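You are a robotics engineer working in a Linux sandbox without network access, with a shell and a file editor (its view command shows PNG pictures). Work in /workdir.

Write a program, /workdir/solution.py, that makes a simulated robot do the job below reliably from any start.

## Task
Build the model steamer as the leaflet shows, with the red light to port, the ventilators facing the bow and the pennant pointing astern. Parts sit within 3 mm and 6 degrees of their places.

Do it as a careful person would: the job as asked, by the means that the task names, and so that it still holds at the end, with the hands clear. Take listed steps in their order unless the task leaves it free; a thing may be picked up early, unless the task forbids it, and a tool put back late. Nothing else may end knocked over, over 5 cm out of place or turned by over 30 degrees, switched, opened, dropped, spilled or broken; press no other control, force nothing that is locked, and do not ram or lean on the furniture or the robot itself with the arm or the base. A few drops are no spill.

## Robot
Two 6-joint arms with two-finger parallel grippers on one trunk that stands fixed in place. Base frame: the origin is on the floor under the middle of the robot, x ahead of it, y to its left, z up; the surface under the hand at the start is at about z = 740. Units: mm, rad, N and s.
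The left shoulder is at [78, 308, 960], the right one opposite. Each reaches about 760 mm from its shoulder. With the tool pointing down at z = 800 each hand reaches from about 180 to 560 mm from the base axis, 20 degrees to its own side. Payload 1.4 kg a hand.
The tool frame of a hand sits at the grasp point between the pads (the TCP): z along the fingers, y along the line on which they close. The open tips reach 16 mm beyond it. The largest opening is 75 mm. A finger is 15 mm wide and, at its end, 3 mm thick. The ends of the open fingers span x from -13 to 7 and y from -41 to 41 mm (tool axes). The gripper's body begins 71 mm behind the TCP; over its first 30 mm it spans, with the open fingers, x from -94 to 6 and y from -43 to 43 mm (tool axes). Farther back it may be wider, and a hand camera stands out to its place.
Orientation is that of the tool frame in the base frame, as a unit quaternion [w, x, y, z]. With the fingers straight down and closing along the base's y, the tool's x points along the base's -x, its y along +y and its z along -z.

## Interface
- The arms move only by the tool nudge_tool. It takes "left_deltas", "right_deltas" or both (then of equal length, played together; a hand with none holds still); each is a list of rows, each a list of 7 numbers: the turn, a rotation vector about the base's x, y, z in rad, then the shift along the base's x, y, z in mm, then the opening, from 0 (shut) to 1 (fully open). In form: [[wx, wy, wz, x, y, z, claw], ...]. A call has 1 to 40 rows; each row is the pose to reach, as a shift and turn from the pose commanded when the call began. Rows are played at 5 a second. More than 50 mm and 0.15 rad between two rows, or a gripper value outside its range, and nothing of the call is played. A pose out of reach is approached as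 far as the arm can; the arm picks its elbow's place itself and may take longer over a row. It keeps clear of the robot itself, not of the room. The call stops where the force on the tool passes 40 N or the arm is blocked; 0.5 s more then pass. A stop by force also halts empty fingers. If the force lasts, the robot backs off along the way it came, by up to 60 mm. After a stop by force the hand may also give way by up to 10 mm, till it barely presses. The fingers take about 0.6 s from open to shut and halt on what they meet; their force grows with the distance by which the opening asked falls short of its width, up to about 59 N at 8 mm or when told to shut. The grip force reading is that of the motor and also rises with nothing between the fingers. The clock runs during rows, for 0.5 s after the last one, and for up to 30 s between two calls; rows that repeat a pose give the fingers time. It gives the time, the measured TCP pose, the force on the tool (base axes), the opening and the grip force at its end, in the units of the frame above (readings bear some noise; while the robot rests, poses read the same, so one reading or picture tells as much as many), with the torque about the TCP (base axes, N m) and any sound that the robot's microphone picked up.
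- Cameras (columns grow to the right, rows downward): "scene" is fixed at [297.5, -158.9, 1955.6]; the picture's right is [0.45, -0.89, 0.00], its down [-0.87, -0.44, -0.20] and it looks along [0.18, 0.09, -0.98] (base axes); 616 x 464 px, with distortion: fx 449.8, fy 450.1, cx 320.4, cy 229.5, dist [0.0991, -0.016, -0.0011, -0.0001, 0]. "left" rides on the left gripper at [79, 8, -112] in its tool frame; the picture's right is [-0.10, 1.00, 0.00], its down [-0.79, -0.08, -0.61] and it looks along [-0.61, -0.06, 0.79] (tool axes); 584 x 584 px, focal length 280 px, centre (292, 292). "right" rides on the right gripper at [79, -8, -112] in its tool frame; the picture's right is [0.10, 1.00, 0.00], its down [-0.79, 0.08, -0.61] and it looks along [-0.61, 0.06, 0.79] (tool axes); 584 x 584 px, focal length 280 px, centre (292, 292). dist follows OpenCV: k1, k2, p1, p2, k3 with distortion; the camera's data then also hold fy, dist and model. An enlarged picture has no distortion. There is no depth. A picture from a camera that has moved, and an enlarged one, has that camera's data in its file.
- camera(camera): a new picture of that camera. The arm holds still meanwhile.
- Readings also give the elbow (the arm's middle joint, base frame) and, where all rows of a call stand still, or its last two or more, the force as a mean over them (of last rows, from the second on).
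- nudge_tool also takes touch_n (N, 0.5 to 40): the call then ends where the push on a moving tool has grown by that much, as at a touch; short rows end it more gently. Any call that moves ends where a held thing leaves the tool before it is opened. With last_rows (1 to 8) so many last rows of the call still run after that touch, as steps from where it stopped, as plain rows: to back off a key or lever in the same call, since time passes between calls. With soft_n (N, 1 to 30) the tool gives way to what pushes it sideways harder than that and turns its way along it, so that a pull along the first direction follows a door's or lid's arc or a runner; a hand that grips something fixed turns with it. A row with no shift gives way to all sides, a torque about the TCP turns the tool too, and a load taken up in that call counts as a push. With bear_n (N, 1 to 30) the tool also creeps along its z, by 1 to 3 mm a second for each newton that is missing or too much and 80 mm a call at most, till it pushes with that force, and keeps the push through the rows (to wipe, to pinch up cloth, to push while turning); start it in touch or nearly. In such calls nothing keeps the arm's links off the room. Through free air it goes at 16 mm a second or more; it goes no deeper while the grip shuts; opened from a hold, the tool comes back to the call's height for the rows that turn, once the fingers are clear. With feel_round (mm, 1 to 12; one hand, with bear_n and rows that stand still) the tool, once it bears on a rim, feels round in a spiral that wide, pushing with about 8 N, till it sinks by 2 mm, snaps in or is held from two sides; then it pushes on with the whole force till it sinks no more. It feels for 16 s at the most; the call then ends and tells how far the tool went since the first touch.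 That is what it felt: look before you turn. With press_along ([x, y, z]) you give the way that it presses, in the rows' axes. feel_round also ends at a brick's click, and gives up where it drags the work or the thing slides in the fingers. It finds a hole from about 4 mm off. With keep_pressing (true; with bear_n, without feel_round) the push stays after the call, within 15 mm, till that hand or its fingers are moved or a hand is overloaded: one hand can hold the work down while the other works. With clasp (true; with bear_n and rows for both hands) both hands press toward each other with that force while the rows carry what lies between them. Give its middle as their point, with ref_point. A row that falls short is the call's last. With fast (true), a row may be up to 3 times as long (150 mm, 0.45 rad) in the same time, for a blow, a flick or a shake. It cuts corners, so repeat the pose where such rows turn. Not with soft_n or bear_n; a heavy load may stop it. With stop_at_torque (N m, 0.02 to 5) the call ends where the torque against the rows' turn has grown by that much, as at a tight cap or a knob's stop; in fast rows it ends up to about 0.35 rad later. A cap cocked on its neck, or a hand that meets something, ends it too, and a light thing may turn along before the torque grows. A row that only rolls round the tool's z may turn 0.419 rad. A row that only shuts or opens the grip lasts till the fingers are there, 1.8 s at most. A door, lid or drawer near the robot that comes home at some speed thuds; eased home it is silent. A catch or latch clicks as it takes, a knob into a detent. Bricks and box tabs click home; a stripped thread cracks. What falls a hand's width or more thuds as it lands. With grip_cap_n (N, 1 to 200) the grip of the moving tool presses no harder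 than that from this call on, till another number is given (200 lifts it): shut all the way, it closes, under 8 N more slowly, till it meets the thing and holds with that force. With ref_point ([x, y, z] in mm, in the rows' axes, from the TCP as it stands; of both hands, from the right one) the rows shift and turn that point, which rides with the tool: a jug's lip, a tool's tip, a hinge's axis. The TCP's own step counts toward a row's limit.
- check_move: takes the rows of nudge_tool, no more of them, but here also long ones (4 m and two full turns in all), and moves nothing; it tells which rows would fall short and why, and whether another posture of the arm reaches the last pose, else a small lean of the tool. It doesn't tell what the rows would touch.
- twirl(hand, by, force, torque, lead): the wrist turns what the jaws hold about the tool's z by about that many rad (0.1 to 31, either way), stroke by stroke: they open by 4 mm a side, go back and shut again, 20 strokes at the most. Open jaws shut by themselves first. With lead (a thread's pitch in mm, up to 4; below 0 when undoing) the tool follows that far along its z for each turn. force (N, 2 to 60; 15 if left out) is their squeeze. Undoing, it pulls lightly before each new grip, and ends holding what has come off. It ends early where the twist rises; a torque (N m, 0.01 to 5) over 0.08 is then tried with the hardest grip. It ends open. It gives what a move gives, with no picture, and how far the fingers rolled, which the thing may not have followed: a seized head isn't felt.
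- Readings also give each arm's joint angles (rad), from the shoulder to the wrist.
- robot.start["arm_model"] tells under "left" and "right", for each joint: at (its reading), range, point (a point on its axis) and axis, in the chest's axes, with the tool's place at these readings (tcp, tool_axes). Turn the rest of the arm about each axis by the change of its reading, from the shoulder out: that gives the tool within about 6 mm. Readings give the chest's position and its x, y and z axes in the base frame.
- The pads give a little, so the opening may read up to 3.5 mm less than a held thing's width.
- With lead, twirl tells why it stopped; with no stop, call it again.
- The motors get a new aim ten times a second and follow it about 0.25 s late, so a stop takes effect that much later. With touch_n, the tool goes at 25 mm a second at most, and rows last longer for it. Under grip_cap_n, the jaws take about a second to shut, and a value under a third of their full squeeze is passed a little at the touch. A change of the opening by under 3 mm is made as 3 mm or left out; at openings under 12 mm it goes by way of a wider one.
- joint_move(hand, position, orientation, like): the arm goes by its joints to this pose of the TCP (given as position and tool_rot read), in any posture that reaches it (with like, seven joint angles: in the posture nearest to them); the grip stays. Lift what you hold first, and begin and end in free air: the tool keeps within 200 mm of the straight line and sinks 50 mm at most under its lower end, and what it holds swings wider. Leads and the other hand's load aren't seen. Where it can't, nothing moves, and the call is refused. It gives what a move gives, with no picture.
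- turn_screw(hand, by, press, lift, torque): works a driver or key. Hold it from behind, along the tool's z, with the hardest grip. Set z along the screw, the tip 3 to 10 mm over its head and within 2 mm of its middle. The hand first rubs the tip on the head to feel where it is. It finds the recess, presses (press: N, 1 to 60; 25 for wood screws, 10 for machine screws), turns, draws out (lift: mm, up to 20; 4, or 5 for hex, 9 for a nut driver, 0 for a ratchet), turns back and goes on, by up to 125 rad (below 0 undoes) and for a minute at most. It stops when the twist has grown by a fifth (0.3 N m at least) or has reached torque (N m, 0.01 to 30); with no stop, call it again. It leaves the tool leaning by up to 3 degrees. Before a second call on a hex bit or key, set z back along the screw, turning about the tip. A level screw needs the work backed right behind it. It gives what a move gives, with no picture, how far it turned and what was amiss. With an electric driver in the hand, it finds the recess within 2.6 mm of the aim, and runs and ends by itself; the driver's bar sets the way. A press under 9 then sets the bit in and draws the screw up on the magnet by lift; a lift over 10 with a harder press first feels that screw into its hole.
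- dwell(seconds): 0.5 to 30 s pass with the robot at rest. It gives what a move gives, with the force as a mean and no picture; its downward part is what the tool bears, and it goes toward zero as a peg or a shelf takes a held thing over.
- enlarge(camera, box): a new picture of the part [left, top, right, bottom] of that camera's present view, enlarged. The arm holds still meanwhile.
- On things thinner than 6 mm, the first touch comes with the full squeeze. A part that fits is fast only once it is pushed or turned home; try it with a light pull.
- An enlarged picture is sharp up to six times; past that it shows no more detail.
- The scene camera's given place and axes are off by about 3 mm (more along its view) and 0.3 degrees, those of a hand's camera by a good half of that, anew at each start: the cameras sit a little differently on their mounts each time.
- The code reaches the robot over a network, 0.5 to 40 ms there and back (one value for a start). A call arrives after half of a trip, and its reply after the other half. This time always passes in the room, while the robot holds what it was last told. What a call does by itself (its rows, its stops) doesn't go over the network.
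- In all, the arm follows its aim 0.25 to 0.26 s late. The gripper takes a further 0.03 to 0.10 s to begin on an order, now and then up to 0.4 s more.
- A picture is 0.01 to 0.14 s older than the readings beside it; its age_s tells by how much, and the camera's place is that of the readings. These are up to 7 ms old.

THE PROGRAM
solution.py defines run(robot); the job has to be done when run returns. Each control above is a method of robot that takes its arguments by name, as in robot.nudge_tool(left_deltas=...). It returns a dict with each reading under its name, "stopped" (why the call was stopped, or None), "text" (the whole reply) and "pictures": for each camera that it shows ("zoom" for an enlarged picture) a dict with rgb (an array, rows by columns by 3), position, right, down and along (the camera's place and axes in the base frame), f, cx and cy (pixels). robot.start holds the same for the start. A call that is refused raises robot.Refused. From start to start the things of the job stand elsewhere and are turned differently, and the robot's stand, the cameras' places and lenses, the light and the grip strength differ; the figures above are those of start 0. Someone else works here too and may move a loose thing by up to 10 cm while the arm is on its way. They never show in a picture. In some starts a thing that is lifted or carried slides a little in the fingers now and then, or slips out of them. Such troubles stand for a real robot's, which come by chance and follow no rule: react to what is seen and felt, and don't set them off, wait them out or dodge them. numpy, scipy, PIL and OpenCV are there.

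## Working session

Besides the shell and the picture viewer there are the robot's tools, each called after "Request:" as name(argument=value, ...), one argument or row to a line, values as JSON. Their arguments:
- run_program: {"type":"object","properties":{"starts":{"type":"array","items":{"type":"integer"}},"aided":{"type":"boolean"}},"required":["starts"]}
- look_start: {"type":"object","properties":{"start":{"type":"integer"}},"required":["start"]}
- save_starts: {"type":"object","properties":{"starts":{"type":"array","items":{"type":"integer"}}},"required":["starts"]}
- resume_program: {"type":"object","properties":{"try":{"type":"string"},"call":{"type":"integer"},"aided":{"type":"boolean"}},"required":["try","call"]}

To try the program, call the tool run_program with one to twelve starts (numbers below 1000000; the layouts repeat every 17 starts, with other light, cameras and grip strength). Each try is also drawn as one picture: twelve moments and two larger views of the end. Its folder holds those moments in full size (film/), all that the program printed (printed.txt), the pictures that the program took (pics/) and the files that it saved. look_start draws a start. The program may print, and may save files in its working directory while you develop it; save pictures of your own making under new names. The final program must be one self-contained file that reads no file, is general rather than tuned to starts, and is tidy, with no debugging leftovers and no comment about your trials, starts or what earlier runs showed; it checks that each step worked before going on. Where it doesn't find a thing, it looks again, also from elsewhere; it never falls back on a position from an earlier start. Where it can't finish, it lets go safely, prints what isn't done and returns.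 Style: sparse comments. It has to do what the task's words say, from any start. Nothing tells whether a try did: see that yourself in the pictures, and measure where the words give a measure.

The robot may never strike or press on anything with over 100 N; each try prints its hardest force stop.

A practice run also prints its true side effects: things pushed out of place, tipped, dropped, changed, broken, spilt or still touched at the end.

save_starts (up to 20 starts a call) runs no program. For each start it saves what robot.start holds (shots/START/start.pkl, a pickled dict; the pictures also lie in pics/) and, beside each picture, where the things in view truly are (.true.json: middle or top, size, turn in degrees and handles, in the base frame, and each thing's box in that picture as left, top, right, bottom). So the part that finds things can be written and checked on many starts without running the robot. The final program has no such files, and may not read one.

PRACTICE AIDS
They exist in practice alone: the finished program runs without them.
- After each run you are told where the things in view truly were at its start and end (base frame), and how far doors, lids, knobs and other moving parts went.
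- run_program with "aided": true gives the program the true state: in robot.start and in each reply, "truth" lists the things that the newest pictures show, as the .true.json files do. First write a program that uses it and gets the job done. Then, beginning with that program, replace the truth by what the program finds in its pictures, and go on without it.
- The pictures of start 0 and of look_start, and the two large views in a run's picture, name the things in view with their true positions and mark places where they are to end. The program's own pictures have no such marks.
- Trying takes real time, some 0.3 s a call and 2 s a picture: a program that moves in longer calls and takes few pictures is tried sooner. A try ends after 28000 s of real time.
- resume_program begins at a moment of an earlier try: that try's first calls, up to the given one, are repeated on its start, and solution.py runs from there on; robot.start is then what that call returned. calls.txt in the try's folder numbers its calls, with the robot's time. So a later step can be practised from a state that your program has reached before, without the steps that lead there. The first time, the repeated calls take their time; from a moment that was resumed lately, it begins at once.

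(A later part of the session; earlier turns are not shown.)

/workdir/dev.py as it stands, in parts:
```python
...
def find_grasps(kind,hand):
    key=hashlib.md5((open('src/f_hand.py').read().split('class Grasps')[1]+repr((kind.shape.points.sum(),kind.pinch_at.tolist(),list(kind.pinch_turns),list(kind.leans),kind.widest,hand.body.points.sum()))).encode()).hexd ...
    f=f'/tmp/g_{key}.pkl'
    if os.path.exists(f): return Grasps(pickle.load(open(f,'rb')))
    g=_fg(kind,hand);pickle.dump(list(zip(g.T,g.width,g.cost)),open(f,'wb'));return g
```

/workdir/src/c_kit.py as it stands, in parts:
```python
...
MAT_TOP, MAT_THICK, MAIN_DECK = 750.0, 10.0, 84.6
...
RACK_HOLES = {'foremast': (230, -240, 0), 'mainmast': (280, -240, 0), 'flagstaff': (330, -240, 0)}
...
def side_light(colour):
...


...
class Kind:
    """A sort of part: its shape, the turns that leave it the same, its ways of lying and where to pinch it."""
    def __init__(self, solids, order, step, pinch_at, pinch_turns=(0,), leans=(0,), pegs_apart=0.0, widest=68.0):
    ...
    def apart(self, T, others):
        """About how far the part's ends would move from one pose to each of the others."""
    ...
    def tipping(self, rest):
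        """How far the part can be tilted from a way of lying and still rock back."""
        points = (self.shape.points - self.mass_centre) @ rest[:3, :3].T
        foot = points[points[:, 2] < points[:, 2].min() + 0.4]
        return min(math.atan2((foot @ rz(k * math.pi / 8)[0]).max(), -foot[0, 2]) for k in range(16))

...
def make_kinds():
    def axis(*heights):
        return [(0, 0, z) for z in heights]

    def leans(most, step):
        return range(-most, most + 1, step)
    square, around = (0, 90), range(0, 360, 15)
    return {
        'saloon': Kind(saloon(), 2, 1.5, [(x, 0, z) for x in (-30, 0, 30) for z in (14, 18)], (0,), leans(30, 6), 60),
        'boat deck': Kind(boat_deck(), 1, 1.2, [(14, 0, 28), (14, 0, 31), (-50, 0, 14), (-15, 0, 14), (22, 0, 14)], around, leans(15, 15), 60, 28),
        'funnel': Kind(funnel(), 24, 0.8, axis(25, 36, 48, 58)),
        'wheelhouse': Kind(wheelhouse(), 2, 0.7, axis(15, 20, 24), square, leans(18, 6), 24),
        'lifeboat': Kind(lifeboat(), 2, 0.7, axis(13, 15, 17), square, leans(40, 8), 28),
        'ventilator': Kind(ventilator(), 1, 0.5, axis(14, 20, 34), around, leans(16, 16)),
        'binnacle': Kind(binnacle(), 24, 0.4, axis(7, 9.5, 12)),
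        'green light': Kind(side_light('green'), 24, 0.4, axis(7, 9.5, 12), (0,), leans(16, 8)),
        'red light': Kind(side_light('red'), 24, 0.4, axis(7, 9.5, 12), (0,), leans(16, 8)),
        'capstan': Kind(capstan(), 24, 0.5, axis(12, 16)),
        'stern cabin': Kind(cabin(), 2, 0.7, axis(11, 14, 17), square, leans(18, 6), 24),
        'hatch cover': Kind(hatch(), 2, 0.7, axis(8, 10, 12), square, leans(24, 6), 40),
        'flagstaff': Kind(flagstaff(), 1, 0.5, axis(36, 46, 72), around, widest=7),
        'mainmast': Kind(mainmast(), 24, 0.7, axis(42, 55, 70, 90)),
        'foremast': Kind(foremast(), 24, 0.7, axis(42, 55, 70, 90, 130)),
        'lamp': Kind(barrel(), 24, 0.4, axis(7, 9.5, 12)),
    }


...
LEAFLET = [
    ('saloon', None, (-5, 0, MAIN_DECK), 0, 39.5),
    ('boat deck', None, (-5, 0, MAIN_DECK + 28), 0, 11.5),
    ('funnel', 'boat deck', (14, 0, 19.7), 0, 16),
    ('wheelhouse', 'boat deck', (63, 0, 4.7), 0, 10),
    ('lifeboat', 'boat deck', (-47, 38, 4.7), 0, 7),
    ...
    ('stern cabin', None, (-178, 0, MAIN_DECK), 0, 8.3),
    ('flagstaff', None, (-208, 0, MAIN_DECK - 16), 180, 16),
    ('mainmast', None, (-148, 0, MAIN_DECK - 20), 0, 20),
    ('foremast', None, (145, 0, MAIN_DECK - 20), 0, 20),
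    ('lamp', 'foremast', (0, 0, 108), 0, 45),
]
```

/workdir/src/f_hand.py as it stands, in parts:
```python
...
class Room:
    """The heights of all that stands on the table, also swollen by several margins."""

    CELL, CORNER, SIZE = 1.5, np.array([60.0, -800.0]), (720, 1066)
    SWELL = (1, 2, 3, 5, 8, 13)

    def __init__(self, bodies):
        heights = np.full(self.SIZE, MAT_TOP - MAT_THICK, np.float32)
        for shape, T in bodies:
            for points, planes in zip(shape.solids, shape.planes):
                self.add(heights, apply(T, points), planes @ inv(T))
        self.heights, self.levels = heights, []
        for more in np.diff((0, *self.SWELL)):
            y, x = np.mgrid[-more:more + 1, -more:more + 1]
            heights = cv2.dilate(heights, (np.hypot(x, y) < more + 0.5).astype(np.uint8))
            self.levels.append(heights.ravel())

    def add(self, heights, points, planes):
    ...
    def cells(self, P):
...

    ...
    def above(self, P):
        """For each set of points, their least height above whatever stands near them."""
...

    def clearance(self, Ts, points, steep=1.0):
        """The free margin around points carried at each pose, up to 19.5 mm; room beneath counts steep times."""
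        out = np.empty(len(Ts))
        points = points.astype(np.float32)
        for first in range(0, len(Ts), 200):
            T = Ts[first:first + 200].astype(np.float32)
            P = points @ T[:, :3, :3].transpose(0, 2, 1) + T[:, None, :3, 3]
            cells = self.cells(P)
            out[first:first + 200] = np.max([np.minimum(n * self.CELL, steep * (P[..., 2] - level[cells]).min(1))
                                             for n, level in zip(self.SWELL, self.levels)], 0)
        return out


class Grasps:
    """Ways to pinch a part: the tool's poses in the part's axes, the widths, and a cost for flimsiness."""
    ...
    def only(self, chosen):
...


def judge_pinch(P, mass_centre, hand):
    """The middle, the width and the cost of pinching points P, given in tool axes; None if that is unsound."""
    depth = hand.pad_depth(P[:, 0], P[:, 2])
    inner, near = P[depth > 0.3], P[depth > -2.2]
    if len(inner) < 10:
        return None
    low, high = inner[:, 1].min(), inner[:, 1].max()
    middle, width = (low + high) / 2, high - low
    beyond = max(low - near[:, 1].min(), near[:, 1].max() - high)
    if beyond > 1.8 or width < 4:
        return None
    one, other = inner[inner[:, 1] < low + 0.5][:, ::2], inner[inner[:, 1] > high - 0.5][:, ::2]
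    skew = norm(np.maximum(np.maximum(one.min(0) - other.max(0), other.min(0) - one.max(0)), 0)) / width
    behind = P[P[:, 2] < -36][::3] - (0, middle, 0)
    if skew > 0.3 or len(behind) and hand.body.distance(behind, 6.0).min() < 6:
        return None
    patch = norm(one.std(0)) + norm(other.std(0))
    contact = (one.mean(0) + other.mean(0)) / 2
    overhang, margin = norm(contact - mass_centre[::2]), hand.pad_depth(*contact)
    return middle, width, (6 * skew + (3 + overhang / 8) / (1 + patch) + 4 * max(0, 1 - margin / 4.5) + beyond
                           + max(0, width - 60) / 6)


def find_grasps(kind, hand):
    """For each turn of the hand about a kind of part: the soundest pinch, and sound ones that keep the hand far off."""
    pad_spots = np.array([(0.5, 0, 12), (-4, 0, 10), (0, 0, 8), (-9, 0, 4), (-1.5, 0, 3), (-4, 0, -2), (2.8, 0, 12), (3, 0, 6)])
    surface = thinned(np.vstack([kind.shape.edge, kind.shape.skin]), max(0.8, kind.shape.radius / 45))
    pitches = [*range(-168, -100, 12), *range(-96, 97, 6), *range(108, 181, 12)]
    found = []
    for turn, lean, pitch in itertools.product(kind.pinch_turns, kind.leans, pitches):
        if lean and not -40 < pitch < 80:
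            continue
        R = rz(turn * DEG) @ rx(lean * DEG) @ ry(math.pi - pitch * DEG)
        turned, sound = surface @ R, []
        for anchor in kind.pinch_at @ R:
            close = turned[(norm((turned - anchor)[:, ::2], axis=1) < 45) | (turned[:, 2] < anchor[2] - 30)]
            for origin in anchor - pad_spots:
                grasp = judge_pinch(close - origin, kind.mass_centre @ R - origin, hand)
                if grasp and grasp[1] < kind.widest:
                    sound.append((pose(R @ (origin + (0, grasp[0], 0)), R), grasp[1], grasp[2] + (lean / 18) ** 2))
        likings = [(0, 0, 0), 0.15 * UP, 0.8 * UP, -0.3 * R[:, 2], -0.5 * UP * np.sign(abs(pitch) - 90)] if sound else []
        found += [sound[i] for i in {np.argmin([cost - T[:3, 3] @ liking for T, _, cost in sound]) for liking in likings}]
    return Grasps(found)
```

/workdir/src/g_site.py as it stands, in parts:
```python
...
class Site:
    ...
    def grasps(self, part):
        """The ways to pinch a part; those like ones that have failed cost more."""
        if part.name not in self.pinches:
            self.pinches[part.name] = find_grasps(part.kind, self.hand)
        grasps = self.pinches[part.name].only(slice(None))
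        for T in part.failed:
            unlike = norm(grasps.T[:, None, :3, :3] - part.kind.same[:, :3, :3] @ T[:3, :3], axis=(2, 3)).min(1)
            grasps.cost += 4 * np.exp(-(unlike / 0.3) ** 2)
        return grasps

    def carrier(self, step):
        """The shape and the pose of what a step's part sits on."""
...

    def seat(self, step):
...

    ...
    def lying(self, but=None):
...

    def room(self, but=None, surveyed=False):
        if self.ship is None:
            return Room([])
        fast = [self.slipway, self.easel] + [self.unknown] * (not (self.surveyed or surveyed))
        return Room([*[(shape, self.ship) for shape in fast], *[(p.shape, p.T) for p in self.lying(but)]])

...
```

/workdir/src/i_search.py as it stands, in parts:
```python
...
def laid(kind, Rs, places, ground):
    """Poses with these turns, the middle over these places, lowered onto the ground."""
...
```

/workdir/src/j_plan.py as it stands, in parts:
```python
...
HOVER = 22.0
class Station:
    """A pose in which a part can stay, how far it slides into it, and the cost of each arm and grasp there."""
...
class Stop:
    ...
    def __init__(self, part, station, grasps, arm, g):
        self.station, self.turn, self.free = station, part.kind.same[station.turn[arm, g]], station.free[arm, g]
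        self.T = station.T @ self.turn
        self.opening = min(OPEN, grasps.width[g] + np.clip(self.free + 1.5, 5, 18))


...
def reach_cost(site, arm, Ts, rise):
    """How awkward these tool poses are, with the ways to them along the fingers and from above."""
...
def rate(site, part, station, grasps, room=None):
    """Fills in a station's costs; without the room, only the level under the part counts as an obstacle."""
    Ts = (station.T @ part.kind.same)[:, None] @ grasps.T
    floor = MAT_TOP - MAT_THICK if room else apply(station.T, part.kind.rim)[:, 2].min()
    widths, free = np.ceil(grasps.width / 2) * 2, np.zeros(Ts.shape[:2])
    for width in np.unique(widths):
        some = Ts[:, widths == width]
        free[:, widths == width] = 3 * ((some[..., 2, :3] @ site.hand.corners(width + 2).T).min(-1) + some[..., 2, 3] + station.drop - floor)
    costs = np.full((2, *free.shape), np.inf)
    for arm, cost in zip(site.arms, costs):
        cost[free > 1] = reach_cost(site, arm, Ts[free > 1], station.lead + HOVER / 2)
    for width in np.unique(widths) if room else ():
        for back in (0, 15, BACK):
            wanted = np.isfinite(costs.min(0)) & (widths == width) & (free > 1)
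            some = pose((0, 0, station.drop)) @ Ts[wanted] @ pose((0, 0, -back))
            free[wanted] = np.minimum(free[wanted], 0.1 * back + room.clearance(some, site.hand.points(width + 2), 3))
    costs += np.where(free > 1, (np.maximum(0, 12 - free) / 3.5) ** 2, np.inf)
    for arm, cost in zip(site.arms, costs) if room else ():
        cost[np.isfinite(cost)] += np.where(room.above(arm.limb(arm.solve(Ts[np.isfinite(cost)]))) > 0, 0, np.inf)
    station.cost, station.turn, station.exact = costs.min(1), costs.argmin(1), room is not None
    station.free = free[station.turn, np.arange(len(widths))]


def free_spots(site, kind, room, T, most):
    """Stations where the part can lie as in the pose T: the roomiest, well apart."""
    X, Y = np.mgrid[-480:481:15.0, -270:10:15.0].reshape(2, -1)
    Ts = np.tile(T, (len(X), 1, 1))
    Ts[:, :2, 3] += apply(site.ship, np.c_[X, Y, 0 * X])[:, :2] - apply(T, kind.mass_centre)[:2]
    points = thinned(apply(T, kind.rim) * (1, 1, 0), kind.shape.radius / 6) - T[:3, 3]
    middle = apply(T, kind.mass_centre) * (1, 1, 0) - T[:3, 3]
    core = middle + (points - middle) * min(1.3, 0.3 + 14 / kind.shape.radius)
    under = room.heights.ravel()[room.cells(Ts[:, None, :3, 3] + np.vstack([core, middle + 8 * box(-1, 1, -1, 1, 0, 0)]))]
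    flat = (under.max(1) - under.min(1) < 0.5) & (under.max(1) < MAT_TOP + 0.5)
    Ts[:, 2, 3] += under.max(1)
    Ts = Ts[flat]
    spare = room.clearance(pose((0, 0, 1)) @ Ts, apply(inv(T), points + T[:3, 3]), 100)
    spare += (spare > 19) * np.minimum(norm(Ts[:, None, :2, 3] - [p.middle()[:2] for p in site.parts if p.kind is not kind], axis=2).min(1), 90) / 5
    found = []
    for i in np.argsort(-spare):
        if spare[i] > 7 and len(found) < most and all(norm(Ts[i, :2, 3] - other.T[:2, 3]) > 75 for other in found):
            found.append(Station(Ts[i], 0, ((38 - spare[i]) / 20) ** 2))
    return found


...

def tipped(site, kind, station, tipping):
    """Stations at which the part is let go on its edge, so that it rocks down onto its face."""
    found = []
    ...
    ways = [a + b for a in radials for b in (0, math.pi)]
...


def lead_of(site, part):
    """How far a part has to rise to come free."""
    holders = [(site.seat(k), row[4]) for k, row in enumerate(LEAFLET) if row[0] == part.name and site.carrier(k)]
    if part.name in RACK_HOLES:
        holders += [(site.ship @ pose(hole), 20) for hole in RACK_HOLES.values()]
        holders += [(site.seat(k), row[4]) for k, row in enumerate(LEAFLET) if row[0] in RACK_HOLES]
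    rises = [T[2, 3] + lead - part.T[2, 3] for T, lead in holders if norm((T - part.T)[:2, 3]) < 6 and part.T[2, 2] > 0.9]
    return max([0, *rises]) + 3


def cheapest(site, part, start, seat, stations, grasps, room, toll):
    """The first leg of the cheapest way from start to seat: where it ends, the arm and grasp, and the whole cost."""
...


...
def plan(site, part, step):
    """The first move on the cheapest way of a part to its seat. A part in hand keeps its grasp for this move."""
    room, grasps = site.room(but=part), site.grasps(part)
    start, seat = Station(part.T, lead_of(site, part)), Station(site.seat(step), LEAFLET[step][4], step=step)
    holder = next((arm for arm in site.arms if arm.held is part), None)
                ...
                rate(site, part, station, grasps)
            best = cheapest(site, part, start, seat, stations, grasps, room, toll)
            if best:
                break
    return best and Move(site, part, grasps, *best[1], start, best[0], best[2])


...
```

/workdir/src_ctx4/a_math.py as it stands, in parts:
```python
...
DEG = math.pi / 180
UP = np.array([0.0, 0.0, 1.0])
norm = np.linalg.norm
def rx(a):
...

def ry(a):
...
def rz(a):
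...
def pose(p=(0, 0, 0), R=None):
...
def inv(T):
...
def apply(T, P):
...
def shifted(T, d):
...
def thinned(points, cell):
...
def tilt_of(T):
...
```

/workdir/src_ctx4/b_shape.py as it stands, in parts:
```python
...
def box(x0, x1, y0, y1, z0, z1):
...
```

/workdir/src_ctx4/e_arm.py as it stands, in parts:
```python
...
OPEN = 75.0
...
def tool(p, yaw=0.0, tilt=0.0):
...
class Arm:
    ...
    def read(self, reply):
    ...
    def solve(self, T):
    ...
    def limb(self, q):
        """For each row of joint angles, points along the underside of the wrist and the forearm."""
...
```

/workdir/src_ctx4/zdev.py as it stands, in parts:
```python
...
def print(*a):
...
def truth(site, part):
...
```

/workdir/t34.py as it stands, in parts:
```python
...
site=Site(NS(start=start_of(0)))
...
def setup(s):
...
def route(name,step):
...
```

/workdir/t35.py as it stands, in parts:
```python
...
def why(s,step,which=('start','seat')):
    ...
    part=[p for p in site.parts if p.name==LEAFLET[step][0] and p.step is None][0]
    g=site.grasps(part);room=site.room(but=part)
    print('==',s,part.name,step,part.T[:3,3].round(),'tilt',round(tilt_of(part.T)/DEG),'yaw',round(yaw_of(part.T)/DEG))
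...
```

```bash
cd /workdir && python3 - <<'E'
def sub(f,a,b,n=1):
    s=open(f).read(); assert a in s,(f,a); open(f,'w').write(s.replace(a,b) if n==0 else s.replace(a,b,n))
f='src/f_hand.py'
sub(f,"""    def __init__(self, bodies):
        heights = np.full(self.SIZE, MAT_TOP - MAT_THICK, np.float32)
        for shape, T in bodies:
            for points, planes in zip(shape.solids, shape.planes):
                self.add(heights, apply(T, points), planes @ inv(T))
""","""    def __init__(self, bodies, seated=None):
        \"\"\"Whatever a seated (shape, pose) slides over is left out.\"\"\"
        heights = np.full(self.SIZE, MAT_TOP - MAT_THICK, np.float32)
        for shape, T in bodies:
            for points, planes in zip(shape.solids, shape.planes):
                self.add(heights, apply(T, points), planes @ inv(T))
        if seated:
            shape, T = seated
            covered = np.zeros(self.SIZE, np.float32)
            self.add(covered, apply(T, shape.solids[0]), shape.planes[0] @ inv(T))
            heights[covered > 0] = np.minimum(heights[covered > 0], T[2, 3])
""")
sub(f,"SWELL = (1, 2, 3, 5, 8, 13)","SWELL = (0, 1, 2, 3, 5, 8, 13)")
sub(f,"np.minimum(n * self.CELL, steep","np.minimum(max(n * self.CELL, 0.5), steep")
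f='src/g_site.py'
sub(f,"def room(self, but=None, surveyed=False):","def room(self, but=None, surveyed=False, step=None):")
sub(f,"*[(p.shape, p.T) for p in self.lying(but)]])","*[(p.shape, p.T) for p in self.lying(but)]],\n                    None if step is None else (but.shape, self.seat(step)))")
f='src/j_plan.py'
sub(f,"site.room(but=part), site.grasps(part)\n    start, seat","site.room(but=part, step=step), site.grasps(part)\n    start, seat")
sub(f,"(widths == width) & (free > 1)","(widths == width) & (free > 0.4)")
sub(f,"np.where(free > 1, (np.maximum(0, 12 - free) / 3.5) ** 2, np.inf)","np.where(free > 0.4, (np.maximum(0, 12 - free) / 3.5) ** 2 + 4 * (free < 1), np.inf)")
sub(f,"min(OPEN, grasps.width[g] + np.clip(self.free + 1.5, 5, 18))","np.clip(grasps.width[g] + np.clip(self.free + 1.5, 4, 18), 13, OPEN)")
f='src/c_kit.py'
sub(f,"Kind(side_light('red'), 24,","Kind(side_light('red'), 48,")
sub(f,"""    ('flagstaff', None, (-208, 0, MAIN_DECK - 16), 180, 16),
""","")
sub(f,"""    ('lamp', 'foremast'""","""    ('flagstaff', None, (-208, 0, MAIN_DECK - 16), 180, 16),
    ('lamp', 'foremast'""")
sub(f,"""    ('mainmast', None, (-148, 0, MAIN_DECK - 20), 0, 20),
    ('foremast', None, (145, 0, MAIN_DECK - 20), 0, 20),
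""","""    ('foremast', None, (145, 0, MAIN_DECK - 20), 0, 20),
    ('mainmast', None, (-148, 0, MAIN_DECK - 20), 0, 20),
""")
sub('t35.py',"site.room(but=part)","site.room(but=part,step=step)")
E
export OMP_NUM_THREADS=1 OPENBLAS_NUM_THREADS=1; (timeout 560 python3 t34.py 10 0 1 2 3 4 5 6 7 8 > o1.txt 2>&1 &  timeout 560 python3 t34.py 10 9 10 11 12 13 14 15 16  > o2.txt 2>&1; wait); cat o1.txt o2.txt | cut -c1-190
```

```text
START 0
 flagstaff      0s r w6 t0>0 ln0 lee28/22 fr18/18 c11 ->[ 230. -240.    0.]t0 | l w6 t48>48 ln0 lee14/33 fr20/20 c5
  moves 24 5s
START 1
 ventilator     2s r w15 t18>18 ln0 lee31/55 fr20/20 c13 ->[ 465. -105.  -10.]t0 | r w18 t39>39 ln16 lee18/12 fr11/4 c8
 red light      1s r w15 t34>34 ln16 lee21/20 fr12/4 c10
  moves 23 6s
START 2
 red light      0s r w15 t34>34 ln16 lee52/20 fr12/4 c10
  moves 23 5s
START 3
 ventilator     2s r w15 t0>0 ln0 lee24/35 fr12/20 c12 ->[ 480. -180.  -10.]t0 | r w18 t39>39 ln16 lee22/16 fr20/4 c7
 flagstaff      0s r w6 t0>0 ln0 lee28/22 fr18/18 c11 ->[ 230. -240.    0.]t0 | l w6 t48>48 ln0 lee14/33 fr20/20 c5
  moves 26 8s
START 4
 ventilator     1s r w19 t50>50 ln16 lee41/12 fr20/4 c10
 red light      1s r w14 t37>37 ln8 lee41/12 fr12/3 c12
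 lamp           1s l w18 t9>6 ln-6 lee14/25 fr8/11 c17 ->[  68. -239.    9.]t90 | r w18 t13>78 ln0 lee25/24 fr9/20 c7
  moves 22 5s
START 5
 ventilator     1s r w18 t60>60 ln0 lee44/17 fr15/6 c10
 red light      1s r w14 t37>37 ln8 lee24/12 fr16/3 c12
  moves 23 6s
START 6
 ventilator     2s r w15 t0>0 ln0 lee29/42 fr20/20 c12 ->[ 420. -180.  -10.]t0 | r w18 t39>39 ln16 lee15/16 fr20/4 c7
 flagstaff      0s r w6 t0>0 ln0 lee28/22 fr18/18 c11 ->[ 230. -240.    0.]t0 | l w6 t48>48 ln0 lee14/33 fr20/20 c5
  moves 25 6s
START 7
 red light      0s NO PLAN
 flagstaff      0s r w6 t0>0 ln0 lee28/22 fr18/18 c11 ->[ 230. -240.    0.]t0 | l w6 t48>48 ln0 lee14/33 fr20/20 c5
  moves 22 4s
START 8
 ventilator     2s r w15 t12>12 ln0 lee16/21 fr20/20 c18 ->[  60. -135.    0.]t0 | r w19 t61>61 ln16 lee36/13 fr12/4 c12
 red light      3s NO PLAN
 binnacle       0s NO PLAN
 flagstaff      0s r w6 t24>24 ln0 lee35/23 fr20/20 c17 ->[ 330. -240.    0.]t0 | l w6 t60>60 ln0 lee31/47 fr20/4 c11
 lamp           0s l w18 t42>42 ln0 lee9/37 fr12/20 c11 ->[ 165. -225.    0.]t0 | r w18 t42>42 ln0 lee19/29 fr16/20 c3
  moves 23 7s
START 9
 ventilator     2s r w15 t6>6 ln0 lee22/29 fr15/20 c15 ->[ -30. -180.    0.]t0 | r w19 t61>61 ln16 lee23/24 fr20/8 c9
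 red light      0s r w14 t37>37 ln8 lee42/12 fr12/3 c12
 binnacle       0s NO PLAN
  moves 22 5s
START 10
 lifeboat       0s r w66 t13>90 ln0 lee38/24 fr0/20 c26
 ventilator     0s r w18 t60>60 ln0 lee26/17 fr15/6 c10
 red light      1s r w15 t39>39 ln16 lee15/24 fr12/3 c13
  moves 21 5s
START 11
 ventilator     2s r w15 t12>12 ln0 lee17/44 fr12/15 c16 ->[480. -75. -10.]t0 | r w18 t60>60 ln0 lee31/17 fr15/6 c10
 red light      0s r w14 t37>37 ln8 lee31/12 fr12/3 c12
  moves 22 5s
START 12
 funnel         0s l w26 t18>18 ln2 lee18/36 fr20/20 c12 ->[-402. -247.    3.]t90 | l w26 t30>60 ln0 lee27/30 fr18/20 c4
 ventilator     1s r w19 t61>61 ln16 lee41/13 fr3/4 c19
 red light      4s NO PLAN
 flagstaff      0s r w6 t24>24 ln0 lee35/23 fr20/20 c17 ->[ 330. -240.    0.]t0 | l w6 t60>60 ln0 lee31/47 fr20/4 c11
 lamp           0s l w18 t42>42 ln0 lee9/37 fr12/20 c11 ->[ 165. -225.    0.]t0 | r w18 t42>42 ln0 lee19/29 fr16/20 c3
  moves 24 9s
START 13
 flagstaff      0s r w6 t0>0 ln0 lee28/22 fr18/18 c11 ->[ 230. -240.    0.]t0 | l w6 t48>48 ln0 lee14/33 fr20/20 c5
  moves 22 5s
START 14
 red light      0s r w15 t34>34 ln16 lee24/20 fr12/4 c10
  moves 22 4s
START 15
 ventilator     0s r w18 t60>60 ln0 lee35/17 fr12/6 c10
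 red light      1s r w14 t37>37 ln8 lee30/12 fr12/3 c12
  moves 21 4s
START 16
 flagstaff      0s r w6 t0>0 ln0 lee16/14 fr18/18 c13 ->[ 230. -240.    0.]t0 | l w6 t60>60 ln0 lee20/28 fr20/20 c6
  moves 23 5s
```

```bash
cd /workdir && python3 t35.py "((12,8),(7,8,'start'),(9,10,'start'),(8,10,'start'),(10,4,'start'))" 1 | cut -c1-200; python3 - <<'E'
import pickle
TR=pickle.load(open('/workdir/truth.pkl','rb'))
for s in TR:
    for t in TR[s]:
        if t['tilt']>5: print(s,t['name'],t['centre'],t['yaw'],t['tilt'],t.get('size'))
E
```

```text
== 12 red light 8 [ 415. -162.  750.] tilt 0 yaw -28
  start left reach 2738 ok 140 pitches [-36, -30, -24, -18, -12, -6, 0, 6, 12, 18, 24, 30, 36, 42, 48, 54] min 0.0
      18.9 back 0 tilt 48 w 13 c 1.4 1.4 hit [ 6.  7. 16.] [ 183. -208.    6.]
      15.7 back 0 tilt 49 w 14 c 1.5 2.7 hit [ 6.  8. 16.] [ 184. -208.    5.]
      15.7 back 0 tilt 49 w 14 c 1.5 2.7 hit [ 6.  8. 16.] [ 183. -208.    5.]
  start right reach 6175 ok 177 pitches [-36, -30, -24, -18, -12, -6, 0, 6, 12, 18, 24, 30, 36, 42, 48, 54] min 0.0
      18.3 back 0 tilt 10 w 14 c 0.0 2.3 hit [ 6. -8. 16.] [ 184. -207.    6.]
      13.5 back 15 tilt 20 w 15 c 0.1 4.5 hit [ 6.  8. 16.] [ 180. -227.   19.]
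      13.4 back 0 tilt 16 w 15 c 0.0 4.2 hit [ -2. -11.  16.] [ 180. -205.    4.]
  seat left reach 695 ok 0 pitches [] min inf
      -35.4 back 0 tilt 73 w 15 c 5.9 4.0 hit [  8.   8. -13.] [ 60.  21. 136.]
      -35.7 back 0 tilt 66 w 13 c 3.8 1.3 hit [  9.   7. -30.] [ 60.   0. 143.]
      -38.8 back 0 tilt 66 w 14 c 3.7 2.6 hit [ 8. -8. -7.] [ 73.  21. 134.]
  seat right reach 1093 ok 9 pitches [66, 72] min 13.2
      1.5 back 0 tilt 67 w 15 c 4.2 4.1 hit [ 7. 13. -0.] [ 72.  24. 137.]
      1.5 back 0 tilt 66 w 13 c 3.7 0.5 hit [ 7. 12. -0.] [ 74.  25. 131.]
      1.5 back 0 tilt 66 w 13 c 3.7 1.3 hit [ 7. 12. -0.] [ 74.  25. 133.]
== 7 red light 8 [ 666. -391.  746.] tilt 90 yaw 30
  start left reach 0 ok 0 pitches [] min inf
  start right reach 2806 ok 0 pitches [] min inf
      -6.2 back 0 tilt 29 w 13 c 1.3 0.8 hit [  2. -10.  16.] [305.  74. -12.]
      -8.8 back 0 tilt 36 w 13 c 0.2 0.8 hit [  2. -10.  16.] [305.  75. -13.]
      -10.6 back 0 tilt 36 w 13 c 0.7 0.6 hit [  7. -12.   3.] [303.  64.  -4.]
== 9 binnacle 10 [683. 294. 747.] tilt 90 yaw -30
  start left reach 399 ok 0 pitches [] min inf
      -6.2 back 0 tilt 32 w 15 c 0.7 0.7 hit [ 2. 11. 16.] [-287.  102.  -12.]
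      -10.6 back 0 tilt 47 w 15 c 0.3 0.8 hit [-2. 11. 16.] [-287.  105.  -14.]
      -10.9 back 0 tilt 47 w 15 c 0.4 0.7 hit [ 2. 11. 16.] [-286.  104.  -14.]
  start right reach 0 ok 0 pitches [] min inf
== 8 binnacle 10 [727. 339. 747.] tilt 90 yaw -179
  start left reach 374 ok 0 pitches [] min inf
      -9.9 back 0 tilt 43 w 15 c 0.3 0.7 hit [  2. -11.  16.] [-308.   92.  -13.]
      -10.2 back 0 tilt 51 w 15 c 0.7 0.6 hit [  2. -11.  16.] [-311.   92.  -13.]
      -10.3 back 0 tilt 46 w 15 c 0.4 0.5 hit [  2. -11.  16.] [-307.   92.  -13.]
  start right reach 0 ok 0 pitches [] min inf
== 10 lifeboat 4 [348. -14. 750.] tilt 0 yaw -162
  start left reach 788 ok 322 pitches [-36, -30, -24, -18, -12, -6, 0, 6, 12, 18, 24, 30, 36, 42, 48] min 0.0
      19.5 back 0 tilt 10 w 20 c 0.1 0.9 hit [-2. 14. 16.] [  47. -230.   11.]
      19.5 back 0 tilt 8 w 20 c 0.4 1.0 hit [-2. 14. 16.] [  47. -231.   11.]
      19.5 back 0 tilt 8 w 20 c 0.5 0.6 hit [-2. 14. 16.] [  46. -227.    9.]
  start right reach 882 ok 303 pitches [-36, -30, -24, -18, -12, -6, 0, 6, 12, 18, 24, 30, 36, 42, 48, 54] min 0.0
      19.5 back 0 tilt 20 w 65 c 0.1 3.0 hit [-5. 34. 16.] [  28. -200.    7.]
      19.5 back 0 tilt 14 w 65 c 0.1 3.0 hit [-5. 34. 16.] [  29. -200.    7.]
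      19.5 back 0 tilt 10 w 65 c 0.3 3.1 hit [-2. 36. 16.] [  25. -198.    7.]
4 lookout barrel [293.0, 306.0, 748.0] 103.0 90 [18.0, 18.0, 16.0]
7 wheelhouse [561.0, 315.0, 765.0] -60.0 17 [30.0, 44.0, 38.0]
7 red side light [661.0, -383.0, 746.0] 92.0 90 [13.0, 13.0, 19.0]
8 brass binnacle [727.0, 329.0, 747.0] 164.0 90 [15.0, 15.0, 20.0]
8 red side light [350.0, -185.0, 746.0] 91.0 93 [13.0, 13.0, 19.0]
9 brass binnacle [688.0, 303.0, 747.0] -47.0 90 [15.0, 15.0, 20.0]
10 lifeboat [304.0, 118.0, 749.0] 90.0 82 [66.0, 20.0, 22.0]
12 funnel [601.0, 437.0, 753.0] 5.0 90 [26.0, 26.0, 68.0]
12 hatch cover [361.0, -93.0, 757.0] 165.0 26 [34.0, 46.0, 16.0]
16 wheelhouse [621.0, 186.0, 764.0] -38.0 25 [30.0, 44.0, 38.0]
```

```bash
cd /workdir && python3 - <<'E'
def sub(f,a,b,n=1):
    s=open(f).read(); assert a in s,(f,a); open(f,'w').write(s.replace(a,b) if n==0 else s.replace(a,b,n))
f='src/f_hand.py'
s=open(f).read()
s=s[:s.index('def find_grasps')]+'''def pinches(kind, hand, turns, anchors, most_skew):
    """For each turn of the hand (with its cost): the soundest pinch, and sound ones that keep the hand far off."""
    pad_spots = np.array([(0.5, 0, 12), (-4, 0, 10), (0, 0, 8), (-9, 0, 4), (-1.5, 0, 3), (-4, 0, -2), (2.8, 0, 12), (3, 0, 6)])
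    surface = thinned(np.vstack([kind.shape.edge, kind.shape.skin]), max(0.8, kind.shape.radius / 45))
    found = []
    for R, extra in turns:
        turned, sound = surface @ R, []
        for anchor in anchors @ R:
            close = turned[(norm((turned - anchor)[:, ::2], axis=1) < 45) | (turned[:, 2] < anchor[2] - 30)]
            for origin in anchor - pad_spots:
                grasp = judge_pinch(close - origin, kind.mass_centre @ R - origin, hand, most_skew)
                if grasp and grasp[1] < kind.widest:
                    sound.append((pose(R @ (origin + (0, grasp[0], 0)), R), grasp[1], grasp[2] + extra))
        likings = [(0, 0, 0), 0.15 * UP, 0.8 * UP, -0.3 * R[:, 2], -0.5 * UP * np.sign(R[2, 2])] if sound else []
        found += [sound[i] for i in {np.argmin([cost - T[:3, 3] @ liking for T, _, cost in sound]) for liking in likings}]
    return found


def find_grasps(kind, hand):
    """Pinches across the part's sides."""
    pitches = [*range(-168, -100, 12), *range(-96, 97, 6), *range(108, 181, 12)]
    turns = [(rz(turn * DEG) @ rx(lean * DEG) @ ry(math.pi - pitch * DEG), (lean / 18) ** 2)
             for turn, lean, pitch in itertools.product(kind.pinch_turns, kind.leans, pitches) if not lean or -40 < pitch < 80]
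    return pinches(kind, hand, turns, kind.pinch_at, 0.3)


def rough_grasps(kind, hand, T):
    """Level pinches from all sides of a part that has fallen over; it may turn as the fingers shut."""
    turns = [(T[:3, :3].T @ tool((0, 0, 0), yaw * DEG, pitch * DEG)[:3, :3], 4.0)
             for yaw in range(0, 360, 10) for pitch in range(-24, 55, 12)]
    return pinches(kind, hand, turns, np.array([kind.mass_centre, kind.shape.centre]), 0.75)
'''
open(f,'w').write(s)
sub(f,"def judge_pinch(P, mass_centre, hand):","def judge_pinch(P, mass_centre, hand, most_skew):")
sub(f,"if skew > 0.3 or","if skew > most_skew or")
f='src/g_site.py'
sub(f,"""        grasps = self.pinches[part.name].only(slice(None))
""","""        rough = rough_grasps(part.kind, self.hand, part.T) if part.T[2, 2] < 0.98 and part in self.lying() else []
        grasps = Grasps(self.pinches[part.name] + rough)
""")
sub('dev.py',"return Grasps(pickle.load(open(f,'rb')))","return pickle.load(open(f,'rb'))")
sub('dev.py',"pickle.dump(list(zip(g.T,g.width,g.cost)),open(f,'wb'))","pickle.dump(g,open(f,'wb'))")
f='src/j_plan.py'
s=open(f).read()
a,b=s.index('def free_spots'),s.index('def tipped')
s=s[:a]+'''def free_spots(site, kind, room, T, raised):
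    """Stations where the part can lie as in the pose T, on the table or raised on the ship: the roomiest, well apart."""
    X, Y = (np.mgrid[-190:191:5.0, -30:1:5.0] if raised else np.mgrid[-480:481:15.0, -270:10:15.0]).reshape(2, -1)
    middle = apply(T, kind.mass_centre) * (1, 1, 0)
    places = apply(site.ship, np.c_[X, Y, 0 * X]) * (1, 1, 0)
    points = thinned(apply(T, kind.rim) * (1, 1, 0), kind.shape.radius / 6) - middle
    core = np.vstack([points * min(1.3, 0.3 + 14 / kind.shape.radius), box(-8, 8, -8, 8, 0, 0)])
    under = room.heights.ravel()[room.cells(places[:, None] + core)]
    places[:, 2] = under.max(1)
    places = places[(np.ptp(under, axis=1) < 0.5) & ((places[:, 2] > MAT_TOP + 1) == raised) & (places[:, 2] < MAT_TOP + 110)]
    if not len(places):
        return []
    spare = room.clearance(np.array([pose(place + UP) for place in places]), points, 100)
    others = norm(places[:, None] - [p.middle() for p in site.parts], axis=2)
    spare += (spare > 19) * np.minimum(np.sort(others, 1)[:, 1], 90) / 5
    found = []
    for i in np.argsort(-spare):
        if spare[i] > 7 and len(found) < 12 and all(norm(places[i, :2] - other.T[:2, 3]) > 75 for other in found):
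            found.append(Station(shifted(T, places[i] - middle), 0, ((38 - spare[i]) / 20) ** 2 + 4 * raised))
    return found


def sockets(site, part):
    """The pegs and holes that take a part, with their depths."""
    family = next((names for names in (RACK_HOLES, ('red light', 'green light')) if part.name in names), [part.name])
    found = [(site.seat(k), row[4], row[0]) for k, row in enumerate(LEAFLET) if row[0] in family and site.carrier(k)]
    found += [(site.ship @ pose(hole), 20, name) for name, hole in RACK_HOLES.items() if name in family]
    return [(T, lead, name) for T, lead, name in found if name != 'flagstaff' or part.name == name]


def stopovers(site, part, room, thorough):
    """Places where a part can be set down and taken again."""
    kind, found = part.kind, []
    turns = [pose(R=rz(a * DEG)) for a in range(0, 360, 30)]
    own = turns[:max(1, 12 // len(kind.same))]
    for T, lead, name in sockets(site, part) if kind.round or not kind.pegs_apart else []:
        if all(norm((T - other.T)[:2, 3]) > 8 for other in site.lying(part)):
            found += [Station(T @ turn, lead, (name != part.name) + (T[2, 3] > MAT_TOP + 30)) for turn in own]
    for k, rest in enumerate(kind.rests):
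        tipping, on_end = kind.tipping(rest), abs(rest[2, 2]) > 0.99
        if (tipping < 8 * DEG and (on_end or not kind.round)) or (k and part.T[2, 2] > 0.75 and not thorough):
            continue
        for T in [turn @ rest for turn in (own if on_end else turns)]:
            spots = free_spots(site, kind, room, T, False)
            spots += free_spots(site, kind, room, T, True) if thorough and not k else []
            for station in spots:
                station.toll += 3 * bool(k)
                rocks = thorough and tipping > 15 * DEG and part.T[2, 2] < 0.75 and station.T[2, 3] < MAT_TOP + 60
                found += [station, *(tipped(site, kind, station, tipping) if rocks else [])]
    return found


'''+s[b:]
a,b=s.index('def lead_of'),s.index('def cheapest')
s=s[:a]+'''def lead_of(site, part):
    """How far a part has to rise to come free."""
    rises = [T[2, 3] + lead - part.T[2, 3] for T, lead, _ in sockets(site, part) if norm((T - part.T)[:2, 3]) < 6]
    return max([0, *rises]) + 3


'''+s[b:]
open(f,'w').write(s)
sub(f,"""            best = cheapest(site, part, start, seat, stations, grasps, room, toll)
            if best:
                break
""","""            best = cheapest(site, part, start, seat, stations, grasps, room, toll) or best
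            if best and best[2] < 20:
                break
""")
E
cat > t47.py <<'E'
from t34 import *
def before(s,step,keep):
    setup(s)
    for k in range(step):
        p=[p for p in site.parts if p.name==LEAFLET[k][0] and p.step is None and p is not keep(site)][0];p.T=site.seat(k);p.step=k
for s,step in eval(sys.argv[1]):
    name=LEAFLET[step][0]
    for yaw in range(0,360,int(sys.argv[2])):
        f=lambda site:max([p for p in site.parts if p.name==name],key=lambda p:getattr(p,'tilt',0))
        before(s,step,f);p=f(site)
        for q in site.parts:
            if q.name==name and q is not p and q.step is None: q.T=site.seat(step+1);q.step=step+1
        if p.tilt>60:
            R=rz(yaw*DEG)@[r for r in p.kind.rests if abs(r[2,2])<.5][0][:3,:3]
            p.T=laid(p.kind,R[None],p.centre[:2],Room([(site.slipway,site.ship)]))[0]
        elif yaw: break
        t=time.time();w,out=route(name,step);print(s,name,yaw,'%.0fs'%(time.time()-t),' | '.join(out),flush=True)
E
export OMP_NUM_THREADS=1 OPENBLAS_NUM_THREADS=1; (timeout 570 python3 t47.py "((12,8),(7,8),(9,10))" 60 > o1.txt 2>&1 &  timeout 570 python3 t47.py "((8,10),(10,4),(8,8))" 60  > o2.txt 2>&1; wait); cat o1.txt o2.txt | cut -c1-270
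```

```text
12 red light 0 1s NO PLAN
7 red light 0 4s NO PLAN
7 red light 60 4s NO PLAN
7 red light 120 4s NO PLAN
7 red light 180 4s NO PLAN
7 red light 240 4s NO PLAN
7 red light 300 1s NO PLAN
9 binnacle 0 4s l w21 t36>7 ln-3 lee17/43 fr2/6 c32 ->[  85. -237.    7.]t90 | r w15 t2>90 ln0 lee49/17 fr9/12 c9
9 binnacle 60 4s l w18 t48>24 ln-5 lee33/22 fr7/13 c21 ->[  15. -240.    3.]t22 | r w15 t36>36 ln0 lee27/18 fr9/12 c2
9 binnacle 120 4s l w21 t51>7 ln-3 lee16/24 fr4/7 c31 ->[  37. -188.    7.]t90 | r w15 t2>90 ln0 lee27/17 fr9/12 c9
9 binnacle 180 4s l w21 t36>7 ln-3 lee16/24 fr7/7 c28 ->[  37. -188.    7.]t90 | r w15 t2>90 ln0 lee27/17 fr9/12 c9
9 binnacle 240 4s l w15 t36>25 ln-0 lee17/24 fr2/6 c36 ->[ -22. -233.   10.]t101 | l w15 t2>90 ln0 lee33/23 fr9/12 c9
9 binnacle 300 4s l w20 t48>4 ln2 lee23/31 fr7/8 c27 ->[  85. -237.    7.]t90 | r w15 t2>90 ln0 lee49/17 fr9/12 c9
8 binnacle 0 4s l w20 t48>4 ln2 lee16/25 fr7/8 c27 ->[  70. -237.    7.]t90 | r w15 t2>90 ln0 lee42/23 fr9/12 c9
8 binnacle 60 3s l w15 t48>20 ln1 lee20/17 fr2/18 c28 ->[-255. -195.    3.]t22 | r w15 t54>54 ln0 lee20/20 fr13/12 c5
8 binnacle 120 3s l w20 t48>30 ln-8 lee18/11 fr2/12 c30 ->[-255. -195.    3.]t22 | r w15 t54>54 ln0 lee20/20 fr13/12 c5
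8 binnacle 180 4s l w21 t48>6 ln-5 lee21/16 fr7/7 c29 ->[  -8. -158.    7.]t90 | r w15 t2>90 ln0 lee18/23 fr9/12 c9
8 binnacle 240 4s l w15 t48>37 ln1 lee20/56 fr2/4 c42 ->[  98. -172.   10.]t101 | r w15 t2>90 ln0 lee28/23 fr9/12 c9
8 binnacle 300 4s l w22 t48>48 ln-0 lee22/38 fr7/7 c30 ->[  95. -243.    7.]t90 | r w15 t2>90 ln0 lee16/23 fr9/12 c9
10 lifeboat 0 3s l w63 t18>61 ln-16 lee29/60 fr7/8 c10
10 lifeboat 60 1s l w63 t18>61 ln-16 lee30/60 fr4/8 c14
10 lifeboat 120 1s l w63 t18>61 ln-16 lee35/60 fr16/8 c9
10 lifeboat 180 2s l w66 t41>36 ln0 lee11/30 fr10/17 c13 ->[-240. -240.    0.]t0 | l w20 t29>29 ln-16 lee23/12 fr20/8 c4
10 lifeboat 240 1s r w63 t12>67 ln-16 lee20/14 fr14/4 c12
10 lifeboat 300 1s l w63 t18>61 ln-16 lee33/60 fr7/8 c10
8 red light 0 5s r w13 t6>2 ln2 lee41/40 fr2/6 c49 ->[ 109. -248.    6.]t90 | r w15 t0>90 ln-12 lee39/5 fr7/2 c28
8 red light 60 4s r w15 t8>90 ln-12 lee26/5 fr2/2 c35
8 red light 120 5s r w14 t12>0 ln0 lee13/23 fr1/13 c51 ->[  97. -184.    6.]t78 | r w15 t0>90 ln-12 lee36/5 fr7/2 c28
8 red light 180 5s r w13 t9>2 ln-2 lee41/27 fr2/6 c48 ->[ 309. -165.    6.]t90 | r w15 t0>90 ln-12 lee25/5 fr7/2 c28
8 red light 240 5s r w13 t2>2 ln-2 lee33/27 fr3/6 c46 ->[ 309. -165.    6.]t90 | r w15 t0>90 ln-12 lee25/5 fr7/2 c28
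8 red light 300 5s r w18 t8>0 ln0 lee21/50 fr2/7 c54 ->[ 427. -235.   -4.]t90 | r w15 t0>90 ln-12 lee33/5 fr7/2 c28
```

```bash
cd /workdir && cat > t48.py <<'E'
from t34 import *
def before(s,step):
    setup(s)
    for k in range(step):
        p=[p for p in site.parts if p.name==LEAFLET[k][0] and p.step is None][0];p.T=site.seat(k);p.step=k
def why(part,st,room,n=3):
    g=site.grasps(part);rate(site,part,st,g,room);Ts=(st.T@part.kind.same)[:,None]@g.T
    for a,arm in enumerate(site.arms):
        ok=np.isfinite(st.cost[a]);pitch=np.array([math.degrees(math.atan2(-G[2,0],-G[2,2])) for G in g.T])
        c=reach_cost(site,arm,Ts,st.lead+HOVER/2);i=np.argwhere(np.isfinite(c))
        print(' ',arm.hand,'reach',len(i),'ok',ok.sum(),'pitches',np.unique(pitch[ok].round()).astype(int).tolist(),'min',st.cost[a].min().round(1))
        rows=[]
        for k,b in i[::max(1,len(i)//1500)]:
            pts=site.hand.points(g.width[b]+2);Tt=shifted(Ts[k,b],UP*st.drop)
            cl=[room.clearance(Tt[None]@pose((0,0,-d)),pts,3)[0]+.1*d for d in(0,15,45)];d=(0,15,45)[np.argmin(cl)];cl=min(cl)
            lv=min(6,np.searchsorted(np.array(Room.SWELL)*1.5,cl+.01));P=apply(Tt@pose((0,0,-d)),pts);j=(P[:,2]-room.levels[lv][room.cells(P)]).argmin()
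            rows.append((round(cl,1),'back',d,'tilt',round(180-tilt_of(Tt)/DEG),'w',round(g.width[b]),'c',round(c[k,b],1),round(g.cost[b],1),'hit',pts[j].round(),apply(inv(site.ship),P[j]).round(),'limb',room.above(arm.limb(arm.solve(Tt[None]))).round()))
        rows.sort(key=lambda r:-r[0])
        for r in rows[:n]: print('     ',*r)
if __name__=='__main__':
    before(12,8);p=[p for p in site.parts if p.name=='red light'][0];room=site.room(but=p,step=8)
    sts=stopovers(site,p,room,True)
    for st in sts:
        if st.T[2,3]>770: print(apply(inv(site.ship),st.T[:3,3]),st.toll);why(p,st,room,0)
    before(7,8);p=[p for p in site.parts if p.name=='red light'][0]
    print([(q.name,apply(inv(site.ship),q.middle())) for q in site.parts if norm(q.middle()-p.centre)<150])
    for yaw in (0,90):
        R=rz(yaw*DEG)@[r for r in p.kind.rests if abs(r[2,2])<.5][0][:3,:3]
        p.T=laid(p.kind,R[None],p.centre[:2],Room([(site.slipway,site.ship)]))[0]
        why(p,Station(p.T,3),site.room(but=p))
    for n,k in site.kinds.items(): print(n,[(round(tilt_of(r)/DEG),round(k.tipping(r)/DEG)) for r in k.rests])
E
python3 t48.py | cut -c1-200
```

```text
[ 67.   41.  117.3] True
  left reach 708 ok 0 pitches [] min inf
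  right reach 1110 ok 7 pitches [66] min 13.2
[ 67.  -41.  117.3] True
  left reach 1430 ok 91 pitches [36, 42, 48, 54, 60, 66, 72, 78, 84, 90, 96] min 5.6
  right reach 2041 ok 162 pitches [-66, -54, -48, -36, -30, -24, -18, -12, -6, 24, 30, 36, 42, 48, 54, 60, 66, 72, 78, 84, 90, 96] min 4.8
[-120.   -10.    91.2] 4.000625
  left reach 2346 ok 161 pitches [-42, -36, -30, -24, -18, -12, -6, 0, 6, 18, 24, 30, 36, 42, 48, 54, 60, 66, 72, 78, 84, 90] min 0.0
  right reach 634 ok 43 pitches [60, 66, 72, 78, 84, 90] min 6.4
[110.   -5.   91.2] 4.000625
  left reach 899 ok 61 pitches [54, 60, 66, 72, 78, 84, 90] min 3.7
  right reach 1935 ok 134 pitches [-36, -30, -24, -18, -12, -6, 24, 30, 36, 42, 48, 54, 60, 66, 72, 78, 84, 90] min 0.1
[('red light', array([303.  ,  81.  ,  -3.58]))]
  left reach 0 ok 0 pitches [] min inf
  right reach 4627 ok 2 pitches [126, 138] min 7.2
      3.0 back 0 tilt 36 w 14 c 0.5 6.3 hit [ 7. 13.  3.] [294.  69.   1.] limb [126.]
      -0.5 back 0 tilt 36 w 18 c 0.5 5.8 hit [ 6. 10. 16.] [294.  79. -10.] limb [125.]
      -0.5 back 0 tilt 36 w 13 c 0.5 4.4 hit [ 6.  8. 16.] [298.  75. -10.] limb [125.]
  left reach 0 ok 0 pitches [] min inf
  right reach 6922 ok 0 pitches [] min inf
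      -0.4 back 0 tilt 33 w 19 c 2.6 4.4 hit [  6. -11.  16.] [314.  84. -10.] limb [128.]
      -0.5 back 0 tilt 36 w 21 c 0.5 4.6 hit [ 6. 11. 16.] [293.  77. -10.] limb [125.]
      -1.1 back 0 tilt 41 w 19 c 0.8 4.4 hit [  6. -11.  16.] [313.  85. -10.] limb [119.]
saloon [(0, 63), (180, 63), (90, 27), (90, 11)]
boat deck [(0, 83), (168, 23), (150, 16), (150, 16)]
funnel [(0, 21), (90, 20), (180, 21)]
wheelhouse [(0, 45), (90, 45), (149, 14), (158, 16), (90, 34)]
lifeboat [(0, 29), (77, 20), (159, 23)]
ventilator [(0, 14), (89, 26), (89, 26), (89, 23), (88, 26), (88, 25), (86, 44), (82, -1), (82, -1)]
binnacle [(0, 37), (90, 19), (180, 23)]
green light [(0, 35), (90, 21), (180, 18)]
red light [(0, 35), (90, 21), (180, 18)]
capstan [(0, 42), (180, 51), (82, 10)]
stern cabin [(0, 52), (180, 52), (90, 38), (90, 27)]
hatch cover [(0, 65), (180, 65), (90, 25), (90, 19)]
flagstaff [(0, -1), (90, 70), (90, 71), (90, 35), (90, 35), (90, 32), (90, 32), (69, -29), (69, -29)]
mainmast [(0, 3), (90, 45)]
foremast [(0, 3), (89, 44)]
lamp [(0, 48), (180, 48), (90, 21)]
```

```bash
cd /workdir && python3 - <<'E'
def sub(f,a,b,n=1):
    s=open(f).read(); assert a in s,(f,a); open(f,'w').write(s.replace(a,b) if n==0 else s.replace(a,b,n))
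f='src/f_hand.py'
sub(f,"def pinches(kind, hand, turns, anchors, most_skew):","def pinches(kind, hand, turns, anchors, most_skew, up):")
sub(f,"0.15 * UP, 0.8 * UP, -0.3 * R[:, 2], -0.5 * UP * np.sign(R[2, 2])]","0.15 * up, 0.8 * up, 3 * up, -0.3 * R[:, 2], -0.5 * up * np.sign(R[:, 2] @ up)]")
sub(f,"kind.pinch_at, 0.3)","kind.pinch_at, 0.3, UP)")
sub(f,"np.array([kind.mass_centre, kind.shape.centre]), 0.75)","np.array([kind.mass_centre, kind.shape.centre + 1.2 * T[2, :3]]), 0.75, T[2, :3])")
sub('src/c_kit.py',"points[:, 2].min() + 0.4]","points[:, 2].min() + 0.1]")
f='src/j_plan.py'
sub(f,"if (tipping < 8 * DEG and (on_end or not kind.round)) or","if (tipping < 10 * DEG and (on_end or not kind.round)) or")
sub(f,"rocks = thorough and tipping > 15 * DEG and part.T[2, 2] < 0.75 and station.T[2, 3] < MAT_TOP + 60",
"rocks = thorough and tipping > 15 * DEG and (on_end or not kind.round) and station.T[2, 3] < MAT_TOP + 60")
E
cat > t49.py <<'E'
from t48 import *
before(12,8);p=[p for p in site.parts if p.name=='red light'][0]
_c=cheapest
def cheapest(site, part, start, seat, stations, grasps, room, toll):
    r=_c(site, part, start, seat, stations, grasps, room, toll)
    print(len(stations),len(grasps.T),r and r[1:],np.isfinite(seat.cost).sum(1),sum(s.exact for s in stations))
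    for s in stations:
        if s.T[2,3]>770: print(apply(inv(site.ship),s.T[:3,3]),s.exact,s.cost[np.isfinite(seat.cost)],(s.cost+start.cost).min())
    return r
import t34,dev
dev.cheapest=cheapest
print(route('red light',8))
E
python3 t49.py | cut -c1-220
```

```text
0 364 None [0 9] 0
14 227 None [0 9] 0
[ 67.   41.  117.3] False [inf inf inf inf inf inf inf inf inf] 4.551891307452195
[ 67.  -41.  117.3] False [inf inf inf inf inf inf inf inf inf] 0.23811842904607336
268 227 None [0 9] 0
[ 67.   41.  117.3] False [inf inf inf inf inf inf inf inf inf] 4.551891307452195
[ 67.  -41.  117.3] False [inf inf inf inf inf inf inf inf inf] 0.23811842904607336
[-120.   -10.    91.2] False [inf inf inf inf inf inf inf inf inf] 0.10764113016528792
[110.   -5.   91.2] False [inf inf inf inf inf inf inf inf inf] 0.6766141326484479
(99, ['NO PLAN'])
```

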